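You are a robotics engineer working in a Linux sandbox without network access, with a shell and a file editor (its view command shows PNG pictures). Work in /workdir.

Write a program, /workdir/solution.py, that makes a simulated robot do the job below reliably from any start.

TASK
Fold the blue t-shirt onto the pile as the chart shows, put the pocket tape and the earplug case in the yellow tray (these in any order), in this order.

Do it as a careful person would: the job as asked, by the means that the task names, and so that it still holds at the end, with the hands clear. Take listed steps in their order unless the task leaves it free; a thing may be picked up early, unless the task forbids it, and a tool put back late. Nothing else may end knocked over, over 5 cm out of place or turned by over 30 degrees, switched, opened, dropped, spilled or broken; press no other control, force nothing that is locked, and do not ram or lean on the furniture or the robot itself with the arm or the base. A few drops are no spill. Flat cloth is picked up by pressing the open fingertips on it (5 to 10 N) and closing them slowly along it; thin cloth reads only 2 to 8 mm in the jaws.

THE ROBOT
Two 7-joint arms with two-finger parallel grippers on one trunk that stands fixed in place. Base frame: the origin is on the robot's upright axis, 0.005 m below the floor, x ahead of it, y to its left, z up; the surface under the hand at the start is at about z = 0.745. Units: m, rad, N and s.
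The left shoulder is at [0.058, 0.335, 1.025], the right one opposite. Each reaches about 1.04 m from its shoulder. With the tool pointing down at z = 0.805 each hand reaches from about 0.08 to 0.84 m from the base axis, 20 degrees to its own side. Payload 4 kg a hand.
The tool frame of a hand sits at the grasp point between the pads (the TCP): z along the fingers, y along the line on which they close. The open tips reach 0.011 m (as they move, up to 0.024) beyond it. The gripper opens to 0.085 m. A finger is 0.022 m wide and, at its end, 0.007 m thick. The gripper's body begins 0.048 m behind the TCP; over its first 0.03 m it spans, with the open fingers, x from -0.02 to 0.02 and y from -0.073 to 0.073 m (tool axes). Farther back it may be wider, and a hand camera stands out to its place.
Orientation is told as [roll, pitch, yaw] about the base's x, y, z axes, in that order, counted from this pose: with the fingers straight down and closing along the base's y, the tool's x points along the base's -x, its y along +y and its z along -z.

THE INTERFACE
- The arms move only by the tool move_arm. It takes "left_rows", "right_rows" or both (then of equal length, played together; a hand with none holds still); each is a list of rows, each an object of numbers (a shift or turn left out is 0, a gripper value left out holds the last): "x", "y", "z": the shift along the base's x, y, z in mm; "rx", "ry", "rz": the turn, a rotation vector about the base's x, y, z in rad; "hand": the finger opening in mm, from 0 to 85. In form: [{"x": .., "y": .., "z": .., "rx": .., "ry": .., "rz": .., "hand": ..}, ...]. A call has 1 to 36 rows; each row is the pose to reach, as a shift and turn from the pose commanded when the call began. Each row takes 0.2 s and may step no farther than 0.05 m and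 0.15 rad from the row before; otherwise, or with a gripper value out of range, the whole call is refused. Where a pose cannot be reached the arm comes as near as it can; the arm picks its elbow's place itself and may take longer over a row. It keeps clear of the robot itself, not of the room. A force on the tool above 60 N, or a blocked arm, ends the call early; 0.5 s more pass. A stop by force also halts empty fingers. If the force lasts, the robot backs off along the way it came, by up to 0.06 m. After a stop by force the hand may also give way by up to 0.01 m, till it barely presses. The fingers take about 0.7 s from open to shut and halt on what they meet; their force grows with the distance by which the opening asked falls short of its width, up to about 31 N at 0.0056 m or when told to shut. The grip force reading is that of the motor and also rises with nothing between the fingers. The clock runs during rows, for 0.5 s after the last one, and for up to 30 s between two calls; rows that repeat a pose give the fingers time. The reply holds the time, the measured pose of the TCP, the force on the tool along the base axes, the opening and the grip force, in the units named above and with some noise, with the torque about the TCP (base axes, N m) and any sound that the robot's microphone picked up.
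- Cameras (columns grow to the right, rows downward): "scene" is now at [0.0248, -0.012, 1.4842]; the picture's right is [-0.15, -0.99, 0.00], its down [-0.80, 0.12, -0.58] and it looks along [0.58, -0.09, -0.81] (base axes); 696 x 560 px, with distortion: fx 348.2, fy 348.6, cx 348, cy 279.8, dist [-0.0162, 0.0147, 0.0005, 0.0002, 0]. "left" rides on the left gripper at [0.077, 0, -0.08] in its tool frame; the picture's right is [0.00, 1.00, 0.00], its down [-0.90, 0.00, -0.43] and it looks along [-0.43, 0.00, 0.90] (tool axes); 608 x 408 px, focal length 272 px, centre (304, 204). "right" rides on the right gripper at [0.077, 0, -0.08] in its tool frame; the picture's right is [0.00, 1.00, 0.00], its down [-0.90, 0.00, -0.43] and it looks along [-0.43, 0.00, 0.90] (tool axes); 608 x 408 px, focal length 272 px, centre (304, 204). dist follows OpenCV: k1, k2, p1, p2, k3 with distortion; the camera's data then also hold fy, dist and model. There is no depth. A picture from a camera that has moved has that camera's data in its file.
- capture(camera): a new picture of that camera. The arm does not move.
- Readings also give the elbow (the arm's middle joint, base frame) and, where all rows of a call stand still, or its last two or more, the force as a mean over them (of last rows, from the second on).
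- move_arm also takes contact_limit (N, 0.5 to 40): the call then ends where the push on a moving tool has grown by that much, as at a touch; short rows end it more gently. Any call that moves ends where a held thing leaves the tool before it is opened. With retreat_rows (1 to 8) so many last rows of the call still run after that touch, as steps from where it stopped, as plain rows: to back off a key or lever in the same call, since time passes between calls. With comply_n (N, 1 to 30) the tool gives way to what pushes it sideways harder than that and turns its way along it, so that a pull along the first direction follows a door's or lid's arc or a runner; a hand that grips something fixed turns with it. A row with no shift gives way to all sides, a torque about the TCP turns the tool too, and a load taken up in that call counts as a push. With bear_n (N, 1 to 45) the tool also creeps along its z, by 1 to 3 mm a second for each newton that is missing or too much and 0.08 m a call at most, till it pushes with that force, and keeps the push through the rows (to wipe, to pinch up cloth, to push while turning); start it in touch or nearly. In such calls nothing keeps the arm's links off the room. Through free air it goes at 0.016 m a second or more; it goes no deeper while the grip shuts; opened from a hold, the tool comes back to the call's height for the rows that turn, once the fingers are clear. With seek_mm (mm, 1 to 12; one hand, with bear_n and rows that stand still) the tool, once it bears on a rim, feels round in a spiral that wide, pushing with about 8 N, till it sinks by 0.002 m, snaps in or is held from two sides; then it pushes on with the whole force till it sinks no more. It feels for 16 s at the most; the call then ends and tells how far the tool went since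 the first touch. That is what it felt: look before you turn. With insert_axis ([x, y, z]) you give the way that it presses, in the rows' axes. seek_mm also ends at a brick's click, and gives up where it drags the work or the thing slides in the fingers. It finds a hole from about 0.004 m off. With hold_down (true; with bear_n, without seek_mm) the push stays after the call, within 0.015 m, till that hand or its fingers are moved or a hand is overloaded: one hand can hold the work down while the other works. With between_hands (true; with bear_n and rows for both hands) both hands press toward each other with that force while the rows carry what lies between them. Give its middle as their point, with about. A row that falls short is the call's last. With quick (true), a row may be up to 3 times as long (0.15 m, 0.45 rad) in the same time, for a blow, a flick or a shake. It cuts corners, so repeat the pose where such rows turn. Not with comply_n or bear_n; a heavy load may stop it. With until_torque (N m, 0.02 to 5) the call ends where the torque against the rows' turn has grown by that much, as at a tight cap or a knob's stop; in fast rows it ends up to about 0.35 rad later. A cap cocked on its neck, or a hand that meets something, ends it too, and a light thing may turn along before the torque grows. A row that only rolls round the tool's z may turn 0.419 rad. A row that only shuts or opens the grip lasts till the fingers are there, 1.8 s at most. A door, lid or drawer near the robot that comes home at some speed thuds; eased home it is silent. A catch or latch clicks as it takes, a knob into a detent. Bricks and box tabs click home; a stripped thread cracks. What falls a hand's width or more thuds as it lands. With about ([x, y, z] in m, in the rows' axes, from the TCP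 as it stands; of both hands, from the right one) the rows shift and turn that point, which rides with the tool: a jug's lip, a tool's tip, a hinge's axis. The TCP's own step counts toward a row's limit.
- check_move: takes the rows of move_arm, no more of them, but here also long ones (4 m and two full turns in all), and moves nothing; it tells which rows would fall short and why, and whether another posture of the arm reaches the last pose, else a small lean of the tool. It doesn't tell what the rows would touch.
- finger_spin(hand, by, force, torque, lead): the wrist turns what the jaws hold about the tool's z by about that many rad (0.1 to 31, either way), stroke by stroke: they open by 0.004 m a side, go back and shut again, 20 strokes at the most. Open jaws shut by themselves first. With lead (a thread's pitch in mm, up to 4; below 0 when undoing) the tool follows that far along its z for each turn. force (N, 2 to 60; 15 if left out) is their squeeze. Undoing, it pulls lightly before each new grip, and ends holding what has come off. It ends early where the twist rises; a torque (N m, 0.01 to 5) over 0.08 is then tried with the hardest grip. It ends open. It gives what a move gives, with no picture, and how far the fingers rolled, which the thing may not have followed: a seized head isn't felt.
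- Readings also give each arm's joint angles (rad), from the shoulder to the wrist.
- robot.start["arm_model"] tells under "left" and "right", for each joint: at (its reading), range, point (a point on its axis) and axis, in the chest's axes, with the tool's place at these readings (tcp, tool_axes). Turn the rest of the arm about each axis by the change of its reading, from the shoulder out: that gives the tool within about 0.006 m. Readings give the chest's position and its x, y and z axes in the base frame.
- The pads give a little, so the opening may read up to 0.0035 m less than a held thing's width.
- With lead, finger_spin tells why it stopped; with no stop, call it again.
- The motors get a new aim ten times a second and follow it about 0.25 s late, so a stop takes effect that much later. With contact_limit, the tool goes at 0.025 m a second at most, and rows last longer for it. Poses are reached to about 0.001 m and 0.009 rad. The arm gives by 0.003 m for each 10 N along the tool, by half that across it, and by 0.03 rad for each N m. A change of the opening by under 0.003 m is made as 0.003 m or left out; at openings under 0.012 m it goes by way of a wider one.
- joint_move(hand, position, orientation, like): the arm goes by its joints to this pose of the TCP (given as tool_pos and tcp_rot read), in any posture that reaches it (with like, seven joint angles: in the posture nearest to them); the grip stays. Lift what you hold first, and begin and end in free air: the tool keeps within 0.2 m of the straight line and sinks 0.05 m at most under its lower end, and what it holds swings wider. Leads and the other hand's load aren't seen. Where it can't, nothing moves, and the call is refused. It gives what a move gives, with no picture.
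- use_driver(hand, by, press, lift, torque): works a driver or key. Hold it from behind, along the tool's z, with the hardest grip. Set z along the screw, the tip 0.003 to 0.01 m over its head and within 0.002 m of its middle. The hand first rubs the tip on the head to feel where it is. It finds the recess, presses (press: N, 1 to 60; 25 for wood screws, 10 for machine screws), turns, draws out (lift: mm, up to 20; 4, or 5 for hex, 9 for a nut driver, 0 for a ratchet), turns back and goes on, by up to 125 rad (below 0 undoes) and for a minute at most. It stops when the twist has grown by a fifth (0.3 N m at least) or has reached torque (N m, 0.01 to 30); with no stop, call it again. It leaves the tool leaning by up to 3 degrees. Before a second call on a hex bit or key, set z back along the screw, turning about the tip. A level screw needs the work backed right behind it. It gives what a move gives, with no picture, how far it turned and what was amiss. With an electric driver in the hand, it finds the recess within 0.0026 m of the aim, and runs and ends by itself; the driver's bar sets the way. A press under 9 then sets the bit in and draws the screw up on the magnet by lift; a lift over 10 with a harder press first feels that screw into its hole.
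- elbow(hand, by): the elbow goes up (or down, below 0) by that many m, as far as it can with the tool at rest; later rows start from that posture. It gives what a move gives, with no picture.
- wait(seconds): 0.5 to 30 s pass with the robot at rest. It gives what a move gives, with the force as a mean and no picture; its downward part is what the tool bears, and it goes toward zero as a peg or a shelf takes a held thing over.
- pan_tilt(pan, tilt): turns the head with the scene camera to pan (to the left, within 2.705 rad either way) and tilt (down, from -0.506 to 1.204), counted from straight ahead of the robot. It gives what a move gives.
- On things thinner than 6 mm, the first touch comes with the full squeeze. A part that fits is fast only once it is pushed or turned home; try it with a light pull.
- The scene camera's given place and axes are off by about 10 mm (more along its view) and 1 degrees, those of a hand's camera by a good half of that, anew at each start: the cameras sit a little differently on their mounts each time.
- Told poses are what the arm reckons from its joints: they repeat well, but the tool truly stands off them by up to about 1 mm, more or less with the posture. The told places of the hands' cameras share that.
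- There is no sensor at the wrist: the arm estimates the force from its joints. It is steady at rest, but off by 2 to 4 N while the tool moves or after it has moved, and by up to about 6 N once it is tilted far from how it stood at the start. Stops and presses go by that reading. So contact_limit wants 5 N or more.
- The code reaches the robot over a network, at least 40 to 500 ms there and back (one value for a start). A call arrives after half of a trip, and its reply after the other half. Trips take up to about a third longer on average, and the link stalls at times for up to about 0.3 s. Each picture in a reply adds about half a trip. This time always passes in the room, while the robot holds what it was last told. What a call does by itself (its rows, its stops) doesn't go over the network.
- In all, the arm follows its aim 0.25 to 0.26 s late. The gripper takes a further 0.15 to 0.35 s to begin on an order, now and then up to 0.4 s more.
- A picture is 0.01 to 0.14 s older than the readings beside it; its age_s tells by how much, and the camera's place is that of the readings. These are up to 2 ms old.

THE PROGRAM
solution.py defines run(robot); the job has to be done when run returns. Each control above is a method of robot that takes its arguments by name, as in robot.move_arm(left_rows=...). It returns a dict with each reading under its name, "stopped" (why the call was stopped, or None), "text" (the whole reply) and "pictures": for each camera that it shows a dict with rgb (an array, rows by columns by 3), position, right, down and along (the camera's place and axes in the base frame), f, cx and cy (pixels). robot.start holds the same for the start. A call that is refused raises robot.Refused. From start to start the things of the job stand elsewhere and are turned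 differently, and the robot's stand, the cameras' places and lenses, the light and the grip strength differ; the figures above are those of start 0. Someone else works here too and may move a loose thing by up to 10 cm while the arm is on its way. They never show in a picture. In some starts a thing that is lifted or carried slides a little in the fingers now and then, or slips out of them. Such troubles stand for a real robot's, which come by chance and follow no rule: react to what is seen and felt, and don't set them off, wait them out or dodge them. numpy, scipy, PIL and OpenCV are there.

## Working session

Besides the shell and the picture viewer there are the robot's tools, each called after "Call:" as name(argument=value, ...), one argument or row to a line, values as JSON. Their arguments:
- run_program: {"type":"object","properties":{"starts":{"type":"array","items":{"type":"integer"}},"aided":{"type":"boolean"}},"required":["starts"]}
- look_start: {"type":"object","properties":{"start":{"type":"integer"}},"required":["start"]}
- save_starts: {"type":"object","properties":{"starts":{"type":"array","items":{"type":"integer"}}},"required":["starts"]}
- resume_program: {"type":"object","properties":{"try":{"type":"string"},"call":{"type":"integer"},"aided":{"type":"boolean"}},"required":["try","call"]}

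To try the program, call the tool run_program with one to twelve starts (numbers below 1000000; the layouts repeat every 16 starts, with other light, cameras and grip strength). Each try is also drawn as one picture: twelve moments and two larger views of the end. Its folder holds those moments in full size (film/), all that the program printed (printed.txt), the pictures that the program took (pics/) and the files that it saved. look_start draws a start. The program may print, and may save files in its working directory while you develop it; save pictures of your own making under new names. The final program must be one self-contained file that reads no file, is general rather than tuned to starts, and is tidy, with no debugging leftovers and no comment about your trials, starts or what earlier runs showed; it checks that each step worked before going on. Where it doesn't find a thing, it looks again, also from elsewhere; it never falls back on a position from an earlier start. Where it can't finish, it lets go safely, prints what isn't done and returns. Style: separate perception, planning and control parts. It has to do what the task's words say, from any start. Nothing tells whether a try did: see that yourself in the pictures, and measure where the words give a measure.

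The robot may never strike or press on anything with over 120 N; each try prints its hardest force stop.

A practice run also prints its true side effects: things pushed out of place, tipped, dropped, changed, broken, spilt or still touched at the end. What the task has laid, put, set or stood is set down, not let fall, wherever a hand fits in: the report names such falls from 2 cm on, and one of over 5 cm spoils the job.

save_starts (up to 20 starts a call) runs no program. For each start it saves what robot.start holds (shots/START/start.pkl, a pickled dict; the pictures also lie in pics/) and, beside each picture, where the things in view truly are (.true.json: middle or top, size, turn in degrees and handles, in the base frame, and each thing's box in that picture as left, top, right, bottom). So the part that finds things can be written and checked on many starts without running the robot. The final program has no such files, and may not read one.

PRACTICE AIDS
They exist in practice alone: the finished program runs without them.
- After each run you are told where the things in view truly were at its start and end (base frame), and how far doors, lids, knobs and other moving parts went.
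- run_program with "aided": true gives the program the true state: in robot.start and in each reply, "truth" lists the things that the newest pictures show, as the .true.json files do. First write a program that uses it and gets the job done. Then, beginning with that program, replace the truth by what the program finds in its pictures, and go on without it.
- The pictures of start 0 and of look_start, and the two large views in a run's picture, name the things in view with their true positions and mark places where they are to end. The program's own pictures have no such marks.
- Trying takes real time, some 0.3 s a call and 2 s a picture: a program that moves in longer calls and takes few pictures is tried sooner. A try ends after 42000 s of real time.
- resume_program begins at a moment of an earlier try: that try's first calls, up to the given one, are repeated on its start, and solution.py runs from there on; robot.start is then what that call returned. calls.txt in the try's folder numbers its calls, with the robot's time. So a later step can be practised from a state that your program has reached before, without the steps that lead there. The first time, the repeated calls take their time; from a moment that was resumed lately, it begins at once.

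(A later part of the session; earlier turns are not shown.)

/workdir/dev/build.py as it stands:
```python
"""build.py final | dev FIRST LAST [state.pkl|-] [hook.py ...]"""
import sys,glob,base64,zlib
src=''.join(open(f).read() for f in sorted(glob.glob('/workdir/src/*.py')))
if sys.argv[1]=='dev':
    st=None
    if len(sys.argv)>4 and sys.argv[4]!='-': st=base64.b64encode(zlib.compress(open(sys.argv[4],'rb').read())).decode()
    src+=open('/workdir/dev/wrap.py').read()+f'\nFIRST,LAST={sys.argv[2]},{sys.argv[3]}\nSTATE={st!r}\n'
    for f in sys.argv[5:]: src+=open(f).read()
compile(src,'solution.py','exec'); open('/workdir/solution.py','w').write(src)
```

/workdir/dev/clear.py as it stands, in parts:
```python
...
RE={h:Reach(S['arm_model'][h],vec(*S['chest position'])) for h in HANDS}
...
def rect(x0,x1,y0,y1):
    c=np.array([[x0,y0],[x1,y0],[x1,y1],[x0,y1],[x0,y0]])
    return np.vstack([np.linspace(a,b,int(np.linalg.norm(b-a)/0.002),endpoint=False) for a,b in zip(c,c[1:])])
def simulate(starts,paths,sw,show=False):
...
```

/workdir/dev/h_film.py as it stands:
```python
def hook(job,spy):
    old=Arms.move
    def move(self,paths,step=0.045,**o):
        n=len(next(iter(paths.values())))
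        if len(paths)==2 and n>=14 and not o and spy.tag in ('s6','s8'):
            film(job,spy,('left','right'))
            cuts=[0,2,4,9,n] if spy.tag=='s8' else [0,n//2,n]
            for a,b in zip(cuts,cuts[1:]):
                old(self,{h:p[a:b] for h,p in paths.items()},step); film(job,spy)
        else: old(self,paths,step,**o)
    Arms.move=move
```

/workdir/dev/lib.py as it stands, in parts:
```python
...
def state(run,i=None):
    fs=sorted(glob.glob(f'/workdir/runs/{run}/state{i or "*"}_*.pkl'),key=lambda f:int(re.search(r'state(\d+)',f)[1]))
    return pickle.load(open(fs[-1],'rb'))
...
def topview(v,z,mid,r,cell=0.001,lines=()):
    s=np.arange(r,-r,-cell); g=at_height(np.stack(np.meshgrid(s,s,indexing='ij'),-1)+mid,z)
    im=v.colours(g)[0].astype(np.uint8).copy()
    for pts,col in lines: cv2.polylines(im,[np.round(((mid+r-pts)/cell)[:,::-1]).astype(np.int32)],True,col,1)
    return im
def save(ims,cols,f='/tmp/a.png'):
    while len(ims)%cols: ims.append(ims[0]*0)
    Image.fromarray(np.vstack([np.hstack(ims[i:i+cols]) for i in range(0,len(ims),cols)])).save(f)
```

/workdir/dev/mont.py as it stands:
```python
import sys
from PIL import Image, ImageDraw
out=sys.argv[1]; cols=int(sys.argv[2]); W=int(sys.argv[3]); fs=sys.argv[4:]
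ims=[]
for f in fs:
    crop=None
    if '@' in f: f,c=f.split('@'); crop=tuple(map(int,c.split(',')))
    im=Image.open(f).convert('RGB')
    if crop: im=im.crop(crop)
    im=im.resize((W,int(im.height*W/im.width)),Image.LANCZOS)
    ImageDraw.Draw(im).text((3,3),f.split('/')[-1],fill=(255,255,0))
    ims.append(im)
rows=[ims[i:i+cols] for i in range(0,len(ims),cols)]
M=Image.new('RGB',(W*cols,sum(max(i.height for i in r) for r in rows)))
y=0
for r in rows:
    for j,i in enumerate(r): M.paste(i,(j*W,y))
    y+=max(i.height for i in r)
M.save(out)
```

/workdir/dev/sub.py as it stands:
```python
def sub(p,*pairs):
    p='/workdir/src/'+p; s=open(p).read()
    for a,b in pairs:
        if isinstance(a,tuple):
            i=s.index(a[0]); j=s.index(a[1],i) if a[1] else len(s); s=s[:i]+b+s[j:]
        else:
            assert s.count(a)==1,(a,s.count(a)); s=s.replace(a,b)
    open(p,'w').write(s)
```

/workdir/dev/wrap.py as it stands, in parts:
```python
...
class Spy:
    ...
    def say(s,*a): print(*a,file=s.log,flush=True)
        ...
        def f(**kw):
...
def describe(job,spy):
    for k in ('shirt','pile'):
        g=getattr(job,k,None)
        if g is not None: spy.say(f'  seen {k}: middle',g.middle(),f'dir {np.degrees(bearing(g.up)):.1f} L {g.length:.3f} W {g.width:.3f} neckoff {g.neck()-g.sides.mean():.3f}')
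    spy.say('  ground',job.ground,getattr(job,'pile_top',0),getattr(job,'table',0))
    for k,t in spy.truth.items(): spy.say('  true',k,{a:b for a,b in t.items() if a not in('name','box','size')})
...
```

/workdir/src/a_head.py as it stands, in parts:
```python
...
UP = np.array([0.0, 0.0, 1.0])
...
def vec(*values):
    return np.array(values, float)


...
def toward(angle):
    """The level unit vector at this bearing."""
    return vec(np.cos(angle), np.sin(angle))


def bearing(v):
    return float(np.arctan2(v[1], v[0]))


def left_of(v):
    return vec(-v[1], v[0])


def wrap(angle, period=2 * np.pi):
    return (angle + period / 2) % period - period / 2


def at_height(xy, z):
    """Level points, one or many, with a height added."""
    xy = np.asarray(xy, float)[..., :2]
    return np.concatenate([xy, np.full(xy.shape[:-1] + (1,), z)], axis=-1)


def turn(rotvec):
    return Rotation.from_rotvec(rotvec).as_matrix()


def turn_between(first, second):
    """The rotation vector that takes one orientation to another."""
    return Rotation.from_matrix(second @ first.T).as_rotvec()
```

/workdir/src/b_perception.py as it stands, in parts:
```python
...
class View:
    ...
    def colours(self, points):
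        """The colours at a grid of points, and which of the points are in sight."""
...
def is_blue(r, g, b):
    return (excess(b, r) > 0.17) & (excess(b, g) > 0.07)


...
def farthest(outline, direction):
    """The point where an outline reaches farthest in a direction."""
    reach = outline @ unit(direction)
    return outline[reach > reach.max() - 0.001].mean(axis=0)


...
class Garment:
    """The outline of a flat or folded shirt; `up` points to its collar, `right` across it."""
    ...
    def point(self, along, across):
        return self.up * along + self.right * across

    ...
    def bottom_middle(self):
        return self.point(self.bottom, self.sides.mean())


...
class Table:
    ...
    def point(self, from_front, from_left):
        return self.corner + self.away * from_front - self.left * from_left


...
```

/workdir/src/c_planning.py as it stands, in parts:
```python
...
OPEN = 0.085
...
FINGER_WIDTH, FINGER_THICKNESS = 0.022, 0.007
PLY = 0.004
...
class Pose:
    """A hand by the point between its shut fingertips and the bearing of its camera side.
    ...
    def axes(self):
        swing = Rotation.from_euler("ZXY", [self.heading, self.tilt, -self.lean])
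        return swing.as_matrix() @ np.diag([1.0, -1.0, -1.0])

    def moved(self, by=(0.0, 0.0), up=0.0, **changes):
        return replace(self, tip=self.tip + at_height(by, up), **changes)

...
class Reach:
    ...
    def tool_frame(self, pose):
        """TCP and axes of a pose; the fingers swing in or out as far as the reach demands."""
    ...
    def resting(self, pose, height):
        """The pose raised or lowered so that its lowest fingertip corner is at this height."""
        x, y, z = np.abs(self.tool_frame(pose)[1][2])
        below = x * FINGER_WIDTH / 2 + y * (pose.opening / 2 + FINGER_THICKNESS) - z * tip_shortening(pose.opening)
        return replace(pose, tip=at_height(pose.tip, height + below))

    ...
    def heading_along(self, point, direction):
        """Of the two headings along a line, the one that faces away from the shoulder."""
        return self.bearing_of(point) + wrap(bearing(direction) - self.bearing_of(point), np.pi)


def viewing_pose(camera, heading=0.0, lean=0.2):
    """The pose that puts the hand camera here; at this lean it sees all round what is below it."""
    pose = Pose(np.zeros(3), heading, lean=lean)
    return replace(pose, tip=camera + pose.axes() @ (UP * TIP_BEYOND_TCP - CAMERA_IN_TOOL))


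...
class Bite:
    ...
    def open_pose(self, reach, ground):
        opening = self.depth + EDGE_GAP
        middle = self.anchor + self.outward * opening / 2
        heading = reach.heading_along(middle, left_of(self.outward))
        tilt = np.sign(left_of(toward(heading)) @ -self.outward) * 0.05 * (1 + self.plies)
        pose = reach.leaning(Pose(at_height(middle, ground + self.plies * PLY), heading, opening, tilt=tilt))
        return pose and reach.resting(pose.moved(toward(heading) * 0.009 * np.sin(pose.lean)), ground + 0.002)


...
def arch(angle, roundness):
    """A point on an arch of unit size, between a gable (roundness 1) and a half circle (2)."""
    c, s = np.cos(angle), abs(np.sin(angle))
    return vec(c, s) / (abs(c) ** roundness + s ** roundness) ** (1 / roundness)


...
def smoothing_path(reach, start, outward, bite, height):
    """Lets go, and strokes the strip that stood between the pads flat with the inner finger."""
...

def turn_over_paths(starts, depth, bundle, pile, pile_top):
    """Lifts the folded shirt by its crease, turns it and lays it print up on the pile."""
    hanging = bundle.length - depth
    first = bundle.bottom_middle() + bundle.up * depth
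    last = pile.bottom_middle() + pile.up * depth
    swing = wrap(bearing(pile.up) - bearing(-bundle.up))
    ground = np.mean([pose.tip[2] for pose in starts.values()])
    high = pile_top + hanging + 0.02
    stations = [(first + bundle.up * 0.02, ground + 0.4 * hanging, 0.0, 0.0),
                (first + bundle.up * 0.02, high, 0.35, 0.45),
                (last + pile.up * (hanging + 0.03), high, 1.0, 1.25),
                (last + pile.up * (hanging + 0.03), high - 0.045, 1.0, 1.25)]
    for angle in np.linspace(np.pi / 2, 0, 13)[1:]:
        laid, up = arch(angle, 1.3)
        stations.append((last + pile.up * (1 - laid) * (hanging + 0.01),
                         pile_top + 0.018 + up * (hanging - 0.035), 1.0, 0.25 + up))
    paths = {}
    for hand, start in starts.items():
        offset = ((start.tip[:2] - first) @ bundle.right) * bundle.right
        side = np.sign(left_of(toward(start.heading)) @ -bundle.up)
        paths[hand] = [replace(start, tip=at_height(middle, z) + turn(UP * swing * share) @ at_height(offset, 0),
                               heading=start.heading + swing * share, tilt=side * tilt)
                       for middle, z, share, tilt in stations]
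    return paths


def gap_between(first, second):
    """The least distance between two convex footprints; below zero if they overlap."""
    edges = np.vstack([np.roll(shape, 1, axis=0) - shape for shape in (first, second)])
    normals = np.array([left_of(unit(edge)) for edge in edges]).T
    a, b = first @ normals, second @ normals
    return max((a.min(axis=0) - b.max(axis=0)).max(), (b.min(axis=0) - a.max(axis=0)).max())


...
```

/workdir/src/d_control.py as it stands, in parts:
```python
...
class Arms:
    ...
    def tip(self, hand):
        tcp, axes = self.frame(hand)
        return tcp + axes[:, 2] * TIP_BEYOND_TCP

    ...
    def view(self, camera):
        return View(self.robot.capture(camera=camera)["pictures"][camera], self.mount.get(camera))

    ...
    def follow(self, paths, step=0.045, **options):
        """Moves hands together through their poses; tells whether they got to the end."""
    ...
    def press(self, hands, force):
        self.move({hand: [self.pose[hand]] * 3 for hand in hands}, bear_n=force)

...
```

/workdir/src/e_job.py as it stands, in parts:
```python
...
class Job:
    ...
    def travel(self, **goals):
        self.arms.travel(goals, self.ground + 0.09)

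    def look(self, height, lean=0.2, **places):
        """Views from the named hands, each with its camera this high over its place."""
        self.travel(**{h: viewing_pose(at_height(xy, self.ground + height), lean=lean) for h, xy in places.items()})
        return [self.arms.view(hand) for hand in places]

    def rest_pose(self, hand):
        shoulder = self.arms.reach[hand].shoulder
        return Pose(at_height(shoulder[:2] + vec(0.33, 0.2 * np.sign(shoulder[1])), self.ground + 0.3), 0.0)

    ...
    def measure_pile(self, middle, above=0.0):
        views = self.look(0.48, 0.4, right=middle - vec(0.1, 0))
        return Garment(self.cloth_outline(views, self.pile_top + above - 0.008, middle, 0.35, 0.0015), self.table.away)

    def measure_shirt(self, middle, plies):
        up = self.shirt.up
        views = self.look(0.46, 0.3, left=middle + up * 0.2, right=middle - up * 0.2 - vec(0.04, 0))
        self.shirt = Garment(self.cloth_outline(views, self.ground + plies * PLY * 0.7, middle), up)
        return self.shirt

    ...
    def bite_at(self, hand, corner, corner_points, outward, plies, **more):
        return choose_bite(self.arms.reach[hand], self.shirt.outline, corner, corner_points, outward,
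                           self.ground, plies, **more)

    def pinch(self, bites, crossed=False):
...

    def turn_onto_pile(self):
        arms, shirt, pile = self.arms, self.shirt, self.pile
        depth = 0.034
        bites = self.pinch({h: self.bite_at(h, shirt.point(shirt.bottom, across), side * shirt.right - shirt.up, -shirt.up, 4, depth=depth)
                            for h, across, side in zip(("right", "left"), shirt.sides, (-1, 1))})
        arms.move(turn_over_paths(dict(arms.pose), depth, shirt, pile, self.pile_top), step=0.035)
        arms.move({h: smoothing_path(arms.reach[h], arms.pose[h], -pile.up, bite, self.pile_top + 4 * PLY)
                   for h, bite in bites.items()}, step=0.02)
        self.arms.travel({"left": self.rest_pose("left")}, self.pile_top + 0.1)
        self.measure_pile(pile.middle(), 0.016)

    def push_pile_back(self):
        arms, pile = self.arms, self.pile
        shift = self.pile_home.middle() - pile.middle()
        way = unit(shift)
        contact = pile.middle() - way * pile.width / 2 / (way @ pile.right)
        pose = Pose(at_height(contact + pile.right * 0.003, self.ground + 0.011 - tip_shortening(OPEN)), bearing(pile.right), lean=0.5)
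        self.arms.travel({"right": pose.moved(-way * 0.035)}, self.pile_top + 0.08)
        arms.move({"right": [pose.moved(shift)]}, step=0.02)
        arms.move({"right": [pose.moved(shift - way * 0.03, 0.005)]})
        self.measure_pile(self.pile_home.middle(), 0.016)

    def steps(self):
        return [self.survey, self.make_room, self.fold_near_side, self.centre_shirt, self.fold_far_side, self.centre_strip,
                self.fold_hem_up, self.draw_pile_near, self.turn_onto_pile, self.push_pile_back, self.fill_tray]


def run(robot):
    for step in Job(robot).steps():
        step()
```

View /tmp/a.png

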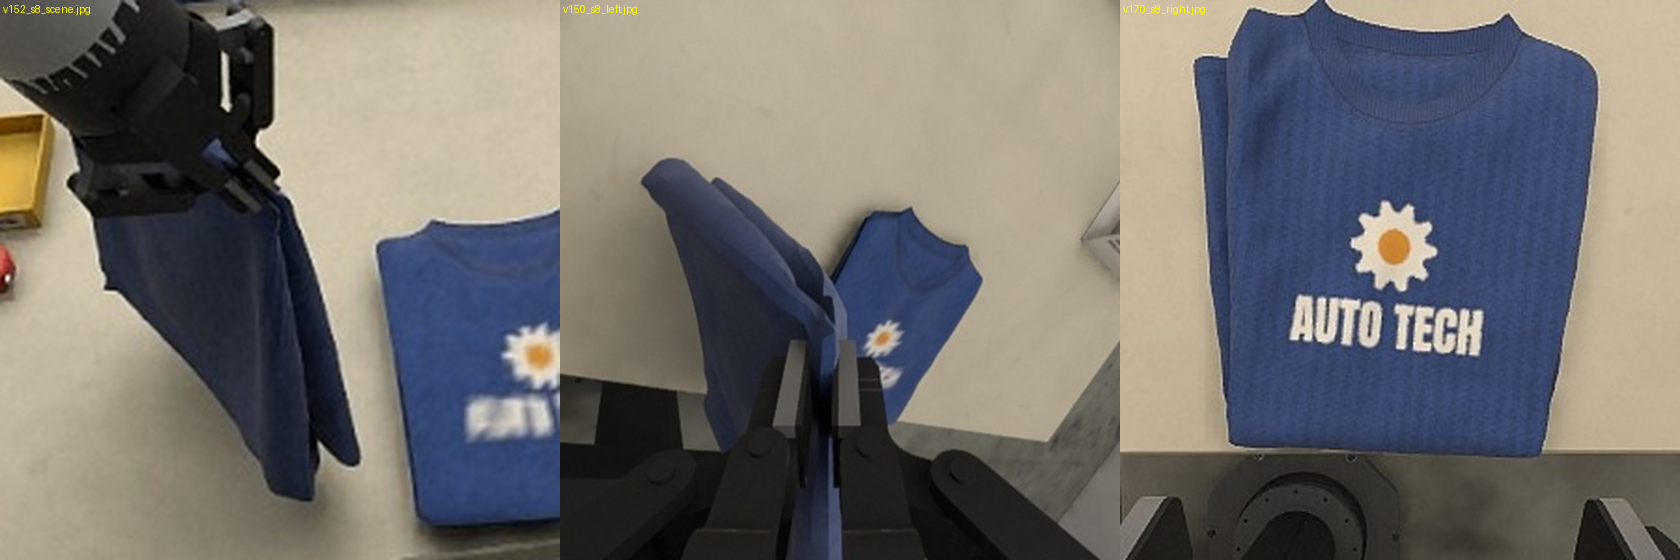

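```bash
cd /workdir && python3 - <<'EOF'
exec(open('dev/sub.py').read())
sub('c_planning.py',(('def turn_over_paths','def gap_between'),'''def turn_over_paths(starts, bundle, pile, pile_top):
    """Lifts the folded shirt by its open end, turns it and lays it print up on the pile, crease first."""
    first = bundle.point(np.mean([pose.tip[:2] @ bundle.up for pose in starts.values()]), bundle.sides.mean())
    ground = np.mean([pose.tip[2] for pose in starts.values()])
    hanging = first @ bundle.up - bundle.bottom
    landing = pile.bottom_middle() + pile.up * (pile.length - bundle.length) / 2
    swing = wrap(bearing(-pile.up) - bearing(bundle.up))
    high = pile_top + hanging + 0.03
    stations = [(first - bundle.up * 0.2 * hanging, ground + 0.4 * hanging, 0.0, 0.0),
                (first - bundle.up * 0.5 * hanging, ground + 0.85 * hanging, 0.1, -0.2),
                (first - bundle.up * 0.8 * hanging, high, 0.4, 0.0),
                (landing, high, 1.0, 0.35)]
    for angle in np.linspace(np.pi / 2, 0, 11):
        laid, up = arch(angle, 1.3)
        stations.append((landing + pile.up * laid * hanging, pile_top + 0.018 + up * (hanging - 0.018), 1.0, 0.35 * up))
    paths = {}
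    for hand, start in starts.items():
        offset = at_height(start.tip[:2] - first, 0) @ at_height(bundle.right, 0) * at_height(bundle.right, 0)
        side = np.sign(left_of(toward(start.heading)) @ -bundle.up)
        paths[hand] = [replace(start, tip=at_height(middle, z) + turn(UP * swing * share) @ offset,
                               heading=start.heading + swing * share, tilt=side * tilt)
                       for middle, z, share, tilt in stations]
    return paths


'''),
('* 0.05 * (1 + self.plies)','* (0.002 + 0.002 * self.plies) / (opening + FINGER_THICKNESS)'))
sub('e_job.py',(('    def turn_onto_pile','    def push_pile_back'),'''    def drag(self, hand, spot, height, shift, opening=OPEN):
        arms = self.arms
        pose = Pose(at_height(spot, height), arms.reach[hand].heading_along(spot, shift), opening)
        self.travel(**{hand: arms.reach[hand].resting(pose, height + 0.003)})
        arms.press([hand], 5)
        arms.move({hand: [arms.pose[hand].moved(shift)]}, step=0.018, bear_n=5)

    def centre_bundle(self):
        shirt = self.shirt
        shift = -self.table.left * (shirt.point(shirt.top, shirt.sides[0])[1] - 0.25)
        self.drag("right", shirt.bottom_middle() + shirt.up * 0.04, self.ground + 5 * PLY, shift)
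        self.measure_shirt(shirt.middle() + shift, 4)

    def turn_onto_pile(self):
        arms, shirt, pile = self.arms, self.shirt, self.pile
        corners = {"right": 0.7 * shirt.up - shirt.right, "left": 0.7 * shirt.up + shirt.right}
        bites = self.pinch({h: self.bite_at(h, farthest(shirt.outline, points), points, shirt.up, 4, depth=0.04)
                            for h, points in corners.items()})
        arms.move(turn_over_paths(dict(arms.pose), shirt, pile, self.pile_top), step=0.035)
        arms.move({h: smoothing_path(arms.reach[h], arms.pose[h], pile.up, bite, self.pile_top + 4 * PLY)
                   for h, bite in bites.items()}, step=0.02)
        self.arms.travel({"left": self.rest_pose("left")}, self.pile_top + 0.1)
        self.measure_pile(pile.middle(), 0.016)

'''),
('self.look(0.48, 0.4, right=middle - vec(0.1, 0))','self.look(0.5, 0.4, right=middle - vec(0.05, 0))'))
EOF
cat > dev/h_x.py <<'EOF'
_hook=hook
def hook(job,spy):
    _hook(job,spy)
    def pre():
        s=vec(0,-0.10); job.drag('right',job.pile.middle()+vec(0,-0.07),job.pile_top,s); job.pile=job.measure_pile(job.pile.middle()+s)
        job.centre_bundle()
    st=job.steps(); st[7]=pre
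    job.steps=lambda:st
    job.__class__.__getstate__=lambda s:{k:v for k,v in s.__dict__.items() if k!='steps'}
EOF
python3 - <<'EOF'
exec(open('/workdir/dev/clear.py').read())
g=0.745
for x0,top,py in ((0.36,0.25,-0.29),(0.39,0.25,-0.29),(0.36,0.2,-0.34)):
    sh=Garment(rect(x0,x0+0.278,top-0.35,top),vec(0,1)); pile=Garment(rect(x0-0.02,x0+0.33,py-0.135,py+0.135),vec(1,0))
    st={'right':Pose(vec(x0+0.02,top-0.06,g),0,0,tilt=-0.18),'left':Pose(vec(x0+0.258,top-0.06,g),0,0,tilt=-0.18)}
    P=turn_over_paths(st,sh,pile,g+0.04); print(simulate(st,P,dict(left=0.6,right=0.6),x0==0.36 and top==0.25))
    print([round(float(np.linalg.norm(turn_between(e.axes(),RE['left'].tool_frame(e)[1]))),2) for e in P['left']])
EOF
python3 dev/build.py dev 7 9 runs/011_start0/state8_call139.pkl dev/h_film.py dev/h_x.py
```

```text
0 (0.161, 2.7, 3.0, 1) [ 0.   0.9 -0.7  1.2  0.5  1.3 -0.7] [ 0.6  0.9 -0.8  1.3  0.6  1.2 -1.4]
1 (0.16, 2.7, 3.0, 2) [ 0.4  1.  -0.5  0.4  0.6  1.9 -0.8] [ 0.1  0.6 -1.1  1.5  0.4  1.2 -1. ]
2 (0.158, 2.7, 3.0, 3) [ 0.4  0.8 -0.6  0.4  0.4  1.9 -1.3] [-0.2  0.5 -1.3  1.3  0.4  1.7 -0.4]
3 (0.161, 2.7, 3.0, 4) [ 1.1  0.6 -0.4  0.9  0.6  1.6 -2.9] [-1.5  0.9 -2.5  1.9  0.8  1.8  0.7]
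4 (0.161, 2.7, 3.0, 5) [ 1.1  0.6 -0.4  1.   0.6  1.5 -3. ] [-1.5  0.9 -2.5  2.   0.8  1.7  0.6]
5 (0.161, 2.7, 3.0, 6) [ 1.   0.6 -0.4  1.   0.5  1.5 -2.9] [-1.4  0.9 -2.3  1.9  0.9  1.7  0.7]
6 (0.161, 2.7, 3.0, 7) [ 0.9  0.7 -0.4  1.   0.5  1.5 -2.8] [-1.3  0.9 -2.2  1.9  1.   1.6  0.7]
7 (0.161, 2.7, 3.0, 8) [ 0.9  0.7 -0.4  0.9  0.5  1.4 -2.8] [-1.2  1.  -2.   1.9  1.1  1.6  0.7]
8 (0.161, 2.7, 3.0, 9) [ 0.8  0.8 -0.4  0.8  0.5  1.4 -2.7] [-1.1  1.  -1.9  1.8  1.1  1.6  0.7]
9 (0.161, 2.7, 3.0, 10) [ 0.8  0.9 -0.4  0.8  0.5  1.4 -2.6] [-1.   1.  -1.8  1.8  1.2  1.6  0.7]
10 (0.161, 2.7, 3.0, 11) [ 0.8  1.  -0.4  0.7  0.5  1.5 -2.6] [-0.9  1.1 -1.8  1.7  1.2  1.6  0.8]
11 (0.161, 2.7, 3.0, 12) [ 0.7  1.1 -0.4  0.5  0.5  1.5 -2.5] [-0.9  1.1 -1.7  1.6  1.2  1.6  0.8]
12 (0.164, 2.7, 3.0, 13) [ 0.7  1.1 -0.4  0.5  0.5  1.5 -2.5] [-0.8  1.2 -1.6  1.5  1.3  1.6  0.8]
13 (0.167, 2.8, 3.0, 14) [ 0.7  1.2 -0.4  0.4  0.4  1.4 -2.4] [-0.7  1.3 -1.6  1.4  1.3  1.6  0.9]
14 (0.171, 2.8, 3.0, 15) [ 0.6  1.3 -0.4  0.4  0.4  1.3 -2.4] [-0.7  1.3 -1.5  1.3  1.3  1.6  1. ]
((0.135, 2.7, 3.0, 3.5), [[1.1, 1.3, 0.7, 1.3, 0.6, 1.9, 3.0], [1.5, 1.3, 2.5, 2.0, 1.3, 1.8, 1.4]])
[0.0, 0.01, 0.08, 0.0, 0.0, 0.0, 0.0, 0.0, 0.0, 0.0, 0.0, 0.0, 0.04, 0.09, 0.15]
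((0.135, 2.7, 3.0, 3.5), [[1.0, 1.3, 0.7, 1.2, 0.6, 1.8, 2.9], [1.5, 1.3, 2.4, 1.9, 1.2, 1.7, 1.3]])
[0.0, 0.09, 0.16, 0.0, 0.0, 0.0, 0.0, 0.0, 0.0, 0.0, 0.0, 0.04, 0.1, 0.16, 0.22]
((0.135, 2.7, 3.0, 3.5), [[1.2, 1.3, 0.7, 1.3, 0.6, 1.8, 2.9], [1.5, 1.4, 2.5, 1.9, 1.4, 1.8, 1.4]])
[0.0, 0.09, 0.16, 0.0, 0.0, 0.0, 0.0, 0.0, 0.0, 0.01, 0.05, 0.09, 0.14, 0.2, 0.25]
```

Call:
resume_program(
  try="011_start0",
  call=139,
  aided=true,
)

```text
start 0: the program ran to its end; ended at 367 s after 45 calls; force stops 0; side effects: ww pile was pushed out of place; ww tray was pushed out of place; picture: runs/012_start0/film.png
truly, at the start (base frame, m): blue t-shirt middle [0.732, -0.195, 0.747], its own corners (two of the hem, then the upper outer ends) [[0.981, -0.563, 0.747], [0.484, -0.563, 0.747], [0.37, -0.013, 0.747], [1.094, -0.013, 0.746]], the middle of its top edge [0.732, 0.118, 0.747], 100% lying open; pocket tape middle [0.387, 0.184, 0.758], turned -173.0 degrees; yellow tray top [0.537, 0.229, 0.749], turned -90.0 degrees; earplug case middle [0.394, 0.355, 0.755], turned 70.0 degrees; yellow tray middle [0.537, 0.229, 0.76], turned -90.0 degrees
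truly, at the end (base frame, m): blue t-shirt middle [0.494, -0.291, 0.798], its own corners (two of the hem, then the upper outer ends) [[0.631, -0.205, 0.8], [0.644, -0.378, 0.798], [0.502, -0.232, 0.797], [0.481, -0.327, 0.789]], the middle of its top edge [0.657, -0.283, 0.792], 27% lying open; pocket tape middle [0.691, 0.345, 0.758], turned -90.0 degrees; yellow tray top [0.839, 0.365, 0.749], turned -90.0 degrees; earplug case middle [0.692, 0.409, 0.755], turned 90.0 degrees; folded t-shirt middle [0.511, -0.289, 0.774], turned -89.0 degrees; folded t-shirt middle [0.529, -0.296, 0.754], turned -91.0 degrees
real 562
```

```bash
cd /workdir && r=runs/012_start0 && ls $r/*.jpg | xargs -n1 basename | tr '\n' ' '; python3 dev/mont.py /tmp/a.png 4 460 $(ls $r/v*_s8_*.jpg | sed -n '1,4p;7p;10p;11,12p;14,17p') && cat $r/log.txt | grep -v "capture\|true pocket\|true ear\|true yel\|true folding\|ground\|true folded" | sed 's/ q \[.*//' | cut -c1-400 | tail -42
```

```text
v009_s7_right.jpg v015_s7_left.jpg v016_s7_right.jpg v019_s8_right.jpg v020_s8_left.jpg v024_s8_left.jpg v025_s8_right.jpg v027_s8_left.jpg v028_s8_right.jpg v029_s8_scene.jpg v031_s8_left.jpg v032_s8_right.jpg v033_s8_scene.jpg v035_s8_left.jpg v036_s8_right.jpg v037_s8_scene.jpg v039_s8_left.jpg v040_s8_right.jpg v041_s8_scene.jpg v045_s8_right.jpg       r [0.4191, -0.1181, 1.1033] F [-0.6, -0.4, -0.3] w 0.0852 g 0.0
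  seen shirt: middle [0.503 0.106] dir 91.5 L 0.360 W 0.277 neckoff 0.009
  seen pile: middle [ 0.509 -0.291] dir 1.4 L 0.351 W 0.270 neckoff -0.001
  true blue t-shirt {'centre': [0.504, 0.088, 0.756], 'corners': [[0.629, 0.265, 0.749], [0.368, 0.256, 0.751], [0.376, -0.073, 0.758], [0.638, -0.065, 0.762]], 'top_z': 0.783, 'own_corners': [[0.578, 0.242, 0.753], [0.405, 0.232, 0.754], [0.581, 0.14, 0.751], [0.466, 0.113, 0.766]], 'lies_open': 0.28, 'neck': [0.503, 0.272, 0.747]}
=== STEP 8 turn_onto_pile
17 move_arm t=329.6 real=102 {'right_rows': 11, 'left_rows': 11}
      l [0.6112, 0.2606, 0.8582] F [-0.6, 0.0, 0.5] w 0.0848 g 0.2
      r [0.391, 0.2499, 0.8588] F [0.7, 0.6, 1.1] w 0.0852 g 0.0
18 move_arm t=331.5 real=104 {'right_rows': 2, 'left_rows': 2}
      l [0.6118, 0.2612, 0.8331] F [-0.2, -0.7, 0.2] w 0.0848 g 0.0
      r [0.3902, 0.2494, 0.8316] F [-0.6, 0.4, 0.3] w 0.0852 g 0.1
21 move_arm t=333.9 real=119 {'right_rows': 4, 'left_rows': 4}
      l [0.6144, 0.2622, 0.7724] F [0.5, 0.1, 1.7] w 0.048 g 0.1
      r [0.381, 0.2518, 0.7727] F [-1.3, -0.1, 2.2] w 0.0484 g 0.8
22 move_arm t=335.1 real=144 {'right_rows': 3, 'left_rows': 3, 'bear_n': 7}
      l [0.6147, 0.2618, 0.7712] F [-0.4, 0.8, 7.1] w 0.048 g 0.9
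      r [0.3812, 0.2516, 0.7712] F [-1.1, -0.2, 4.6] w 0.0484 g 1.0
23 move_arm t=337.8 real=209 {'right_rows': 8, 'left_rows': 8, 'bear_n': 7}
      l [0.6132, 0.2464, 0.7785] F [-0.5, 0.5, 7.8] w 0.006 g 23.6
      r [0.3855, 0.2373, 0.7772] F [0.5, 0.5, 7.4] w 0.006 g 18.7
26 move_arm t=341.1 real=278 {'left_rows': 11, 'right_rows': 11}
      l [0.6131, 0.0976, 1.0383] F [0.2, -0.3, 0.1] w 0.0044 g 18.8
      r [0.3923, 0.0553, 1.0382] F [-0.8, -0.2, -0.4] w 0.0048 g 30.7
30 move_arm t=346.7 real=366 {'left_rows': 17, 'right_rows': 17}
      l [0.3188, -0.1793, 1.1463] F [0.9, -0.5, 2.2] w 0.0036 g 30.7
      r [0.3241, -0.4097, 1.1459] F [-0.6, 1.9, -0.5] w 0.0044 g 30.7
34 move_arm t=350.5 real=428 {'left_rows': 9, 'right_rows': 9}
      l [0.4733, -0.1787, 1.0239] F [1.1, 0.2, 1.2] w 0.0036 g 30.7
      r [0.4783, -0.4052, 1.0232] F [0.0, 0.7, 0.3] w 0.0044 g 30.6
38 move_arm t=354.2 real=497 {'left_rows': 12, 'right_rows': 12}
      l [0.6337, -0.1712, 0.8262] F [-0.2, 0.3, 4.9] w 0.0036 g 30.8
      r [0.6432, -0.4003, 0.8266] F [0.2, -0.3, 2.9] w 0.0048 g 31.1
42 move_arm t=357.5 real=554 {'right_rows': 8, 'left_rows': 8}
      l [0.684, -0.1676, 0.8732] F [0.7, 1.5, 2.0] w 0.0276 g 0.1
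      r [0.6965, -0.3991, 0.8706] F [-0.2, -0.1, -0.5] w 0.0276 g 0.2
43 move_arm t=362.2 real=558 {'left_rows': 20}
      l [0.3898, 0.53, 1.069] F [-0.2, 0.3, -0.2] w 0.0852 g 0.0
44 move_arm t=366.3 real=561 {'right_rows': 16}
      r [0.4181, -0.2915, 1.1412] F [0.8, -0.3, 1.0] w 0.0852 g 0.2
  seen shirt: middle [0.503 0.106] dir 91.5 L 0.360 W 0.277 neckoff 0.009
  seen pile: middle [ 0.509 -0.291] dir 1.4 L 0.351 W 0.270 neckoff -0.001
  true blue t-shirt {'centre': [0.494, -0.291, 0.798], 'corners': [[0.663, -0.154, 0.786], [0.351, -0.169, 0.791], [0.363, -0.431, 0.813], [0.676, -0.418, 0.797]], 'top_z': 0.833, 'own_corners': [[0.631, -0.205, 0.8], [0.644, -0.378, 0.798], [0.502, -0.232, 0.797], [0.481, -0.327, 0.789]], 'lies_open': 0.27, 'neck': [0.657, -0.283, 0.792]}
```

View /tmp/a.png

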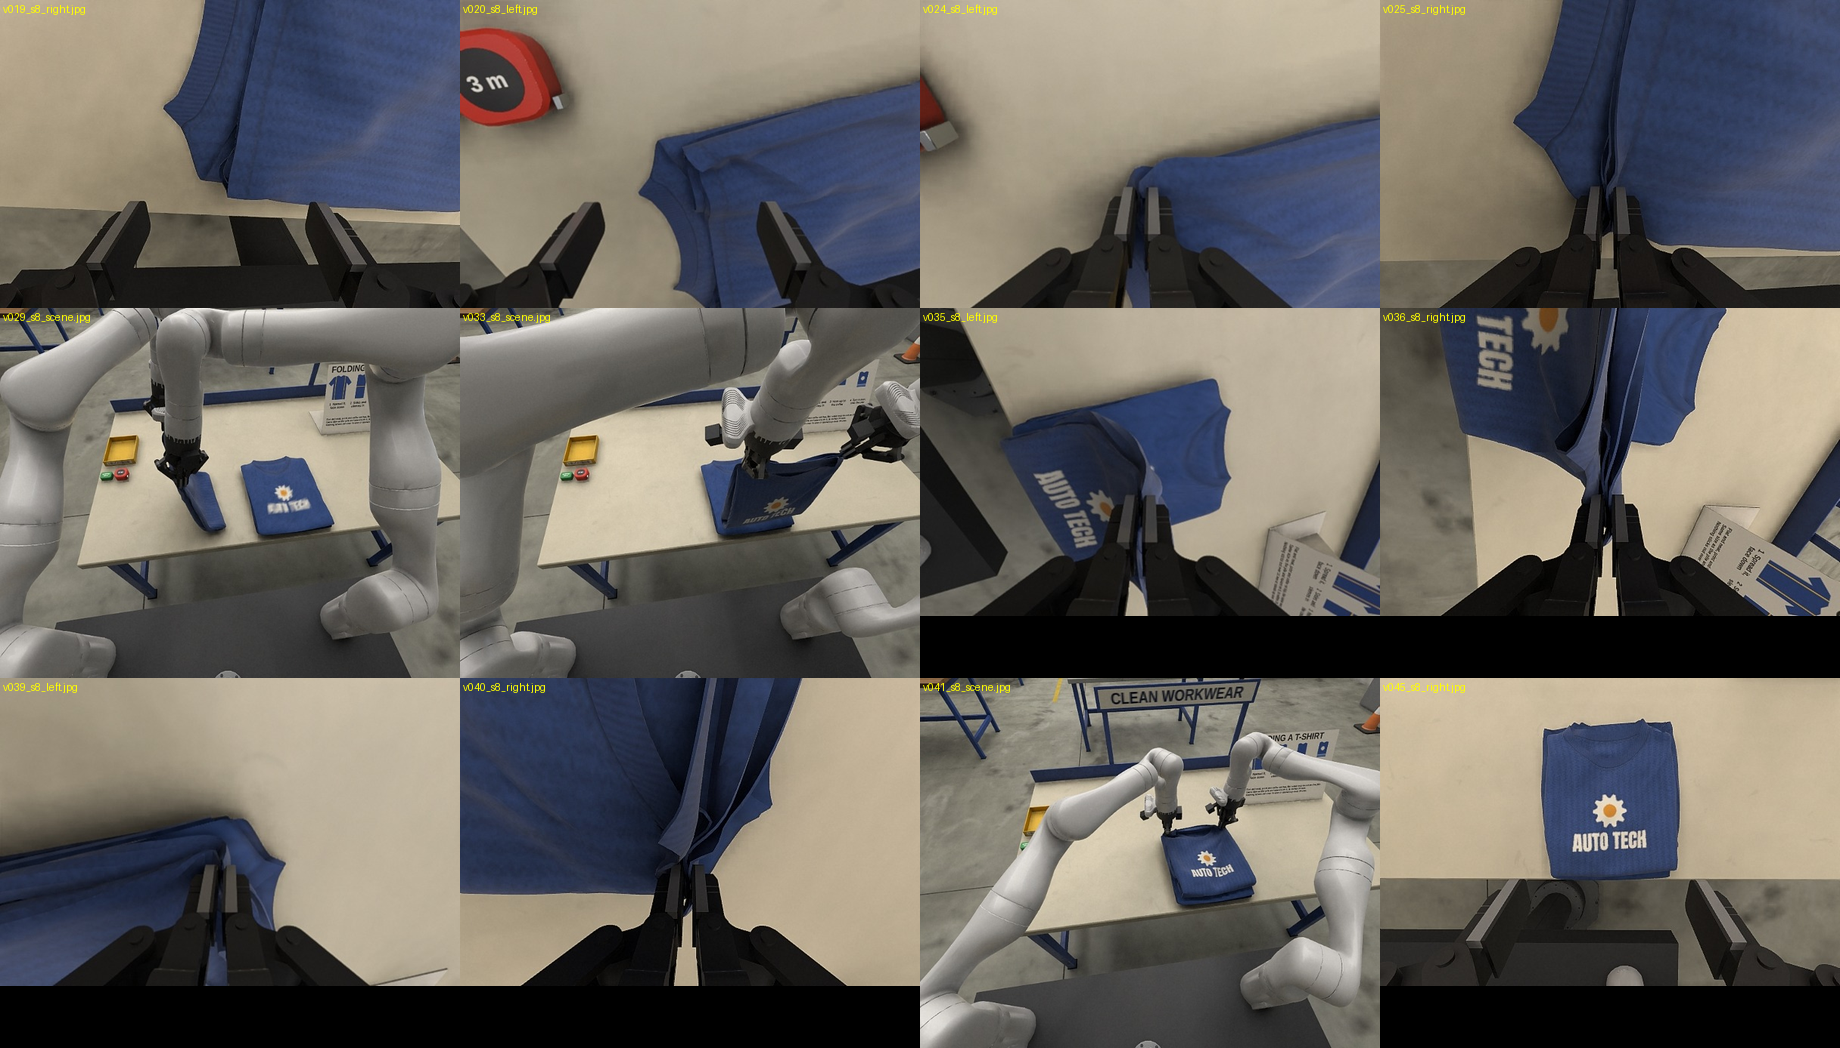

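```bash
cd /workdir && cat > dev/h_x.py <<'EOF'
def scan(job,spy,hand,mid,z):
    tag=spy.tag; spy.k+=1; spy.tag=f'h{spy.k}'
    for d in ((0,0),(0.07,0.02),(-0.01,0.075),(-0.03,-0.05)):
        job.arms.travel({hand:viewing_pose(at_height(mid+d+vec(-0.04,0),z+0.32),lean=0.4)},z+0.08,) ; job.arms.view(hand)
    spy.tag=tag; spy.say('SCAN',spy.k,mid,z); describe(job,spy)
def pat(job,hand,spots,heading,z,force=8):
    arms=job.arms
    for s in spots:
        p=arms.reach[hand].resting(Pose(at_height(s,z),heading),z+0.014)
        arms.follow({hand:[arms.pose[hand].moved(up=0.045),p.moved(up=0.045),p]}); arms.press([hand],force)
def hook(job,spy):
    def pre():
        s=vec(0,-0.10); job.drag('right',job.pile.middle()+vec(0,-0.07),job.pile_top,s); job.pile=job.measure_pile(job.pile.middle()+s)
        job.centre_bundle(); sh=job.shirt
        job.travel(left=job.rest_pose('left'))
        scan(job,spy,'right',sh.middle(),job.ground)
        pat(job,'right',[sh.bottom_middle()+sh.up*0.015+sh.right*a for a in (-0.08,-0.035,0.035,0.08)],bearing(sh.up),job.ground)
        scan(job,spy,'right',sh.middle(),job.ground)
        job.measure_shirt(sh.middle(),4)
    def post():
        p=job.pile
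        scan(job,spy,'right',p.middle(),job.pile_top)
        pat(job,'right',[p.bottom_middle()+p.up*u+p.right*a for u in (0.07,0.025) for a in (-0.075,0.075)],bearing(p.up),job.pile_top)
        scan(job,spy,'right',p.middle(),job.pile_top)
    st=job.steps(); st[7]=pre; st[9]=post
    job.steps=lambda:st
    job.__class__.__getstate__=lambda s:{k:v for k,v in s.__dict__.items() if k!='steps'}
EOF
sed -i 's/\[1,92\]/[1,97]/' dev/wrap.py
python3 dev/build.py dev 7 10 runs/011_start0/state8_call139.pkl dev/h_x.py
```

```text
(no output)
```

Call:
resume_program(
  try="011_start0",
  call=139,
  aided=true,
)

```text
start 0: the program ran to its end; ended at 430 s after 81 calls; force stops 0; side effects: ww pile was pushed out of place; ww tray was pushed out of place; picture: runs/013_start0/film.png
truly, at the start (base frame, m): blue t-shirt middle [0.732, -0.195, 0.747], its own corners (two of the hem, then the upper outer ends) [[0.981, -0.563, 0.747], [0.484, -0.563, 0.747], [0.37, -0.013, 0.747], [1.094, -0.013, 0.746]], the middle of its top edge [0.732, 0.118, 0.747], 100% lying open; pocket tape middle [0.387, 0.184, 0.758], turned -173.0 degrees; yellow tray top [0.537, 0.229, 0.749], turned -90.0 degrees; earplug case middle [0.394, 0.355, 0.755], turned 70.0 degrees; yellow tray middle [0.537, 0.229, 0.76], turned -90.0 degrees
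truly, at the end (base frame, m): blue t-shirt middle [0.487, -0.29, 0.797], its own corners (two of the hem, then the upper outer ends) [[0.621, -0.206, 0.803], [0.639, -0.372, 0.801], [0.496, -0.231, 0.809], [0.458, -0.309, 0.789]], the middle of its top edge [0.653, -0.28, 0.79], 28% lying open; pocket tape middle [0.691, 0.345, 0.758], turned -90.0 degrees; yellow tray top [0.839, 0.365, 0.749], turned -90.0 degrees; earplug case middle [0.692, 0.409, 0.755], turned 90.0 degrees; folded t-shirt middle [0.509, -0.287, 0.774], turned -87.0 degrees; folded t-shirt middle [0.526, -0.292, 0.754], turned -90.0 degrees
real 898
```

```bash
cd /workdir && cat >> dev/lib.py <<'EOF'
def sweep(views,mid,z0,r=0.22,cell=0.0012,lo=-0.01,hi=0.065,dz=0.0015,win=15):
    s=np.arange(r,-r,-cell); xy=np.stack(np.meshgrid(s,s,indexing='ij'),-1)+mid
    zs=np.arange(lo,hi,dz); costs=[]
    for z in zs:
        g=at_height(xy,z0+z); L=[];W=[]
        for v in views:
            c,seen=v.colours(g); l=np.log(c.sum(-1)+20); L.append(np.clip(l-cv2.GaussianBlur(l,(0,0),4),-0.06,0.06)); W.append(seen.astype(np.float32))
        L=np.array(L);W=np.array(W); n=W.sum(0); m=(L*W).sum(0)/np.maximum(n,1)
        costs.append(cv2.GaussianBlur((((L-m)**2)*W).sum(0)+1e-5,(0,0),win/2.5)/cv2.GaussianBlur((L*L*W).sum(0)*np.maximum(n-1,0)/np.maximum(n,1)+1e-5,(0,0),win/2.5))
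    H=zs[np.argmin(costs,0)]
    rgb=views[0].colours(np.dstack([xy,z0+H]))[0]
    return H,rgb,np.min(costs,0)
def heat(H,rgb,txt=''):
    im=cv2.applyColorMap(np.clip(H/0.05*255,0,255).astype(np.uint8),cv2.COLORMAP_TURBO)[...,::-1].copy()
    blue=is_blue(*np.moveaxis(rgb,-1,0)); im[~blue]=0
    inner=ndimage.binary_erosion(ndimage.binary_fill_holes(blue),iterations=6)
    cv2.putText(im,txt+' med %.0f p99 %.0f'%(np.median(H[inner])*1e3,np.percentile(H[inner],99)*1e3),(3,15),0,0.5,(255,255,255))
    return im
def scans(run,job):
    out=[]
    for m in re.finditer(r'SCAN (\d+) \[\s*(\S+)\s+(\S+?)\s*\] (\S+)',open(f'/workdir/runs/{run}/log.txt').read()):
        vs=[view(run,int(f.split('/v')[-1][:3]),job) for f in sorted(glob.glob(f'/workdir/runs/{run}/v*_h{m[1]}_*.jpg'))]
        mid=vec(float(m[2]),float(m[3])); H,rgb,c=sweep(vs,mid,float(m[4])); out.append((topview(vs[0],float(m[4])+0.02,mid,0.22,0.0012),heat(H,rgb,run[4:]+' '+m[1])))
    return out
EOF
python3 - <<'EOF'
exec(open('/workdir/dev/lib.py').read())
o=scans('013_start0',state('011_start0')); save([a for a,b in o]+[b for a,b in o],4)
EOF
grep "true blue" runs/013_start0/log.txt | sed "s/'own_c.*lies_open//" | cut -c20-260 | uniq
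```

```text
 {'centre': [0.504, 0.083, 0.756], 'corners': [[0.628, 0.26, 0.749], [0.367, 0.25, 0.751], [0.376, -0.079, 0.759], [0.637, -0.072, 0.749]], 'top_z': 0.783, ': 0.27, 'neck': [0.503, 0.266, 0.747]}
 {'centre': [0.504, 0.083, 0.756], 'corners': [[0.628, 0.26, 0.749], [0.367, 0.25, 0.751], [0.376, -0.081, 0.753], [0.636, -0.072, 0.747]], 'top_z': 0.783, ': 0.27, 'neck': [0.503, 0.266, 0.747]}
 {'centre': [0.488, -0.289, 0.798], 'corners': [[0.659, -0.151, 0.795], [0.34, -0.172, 0.791], [0.359, -0.434, 0.806], [0.675, -0.41, 0.788]], 'top_z': 0.836, ': 0.28, 'neck': [0.653, -0.28, 0.79]}
 {'centre': [0.487, -0.29, 0.797], 'corners': [[0.658, -0.151, 0.796], [0.341, -0.175, 0.792], [0.359, -0.434, 0.801], [0.675, -0.411, 0.788]], 'top_z': 0.833, ': 0.28, 'neck': [0.653, -0.28, 0.79]}
```

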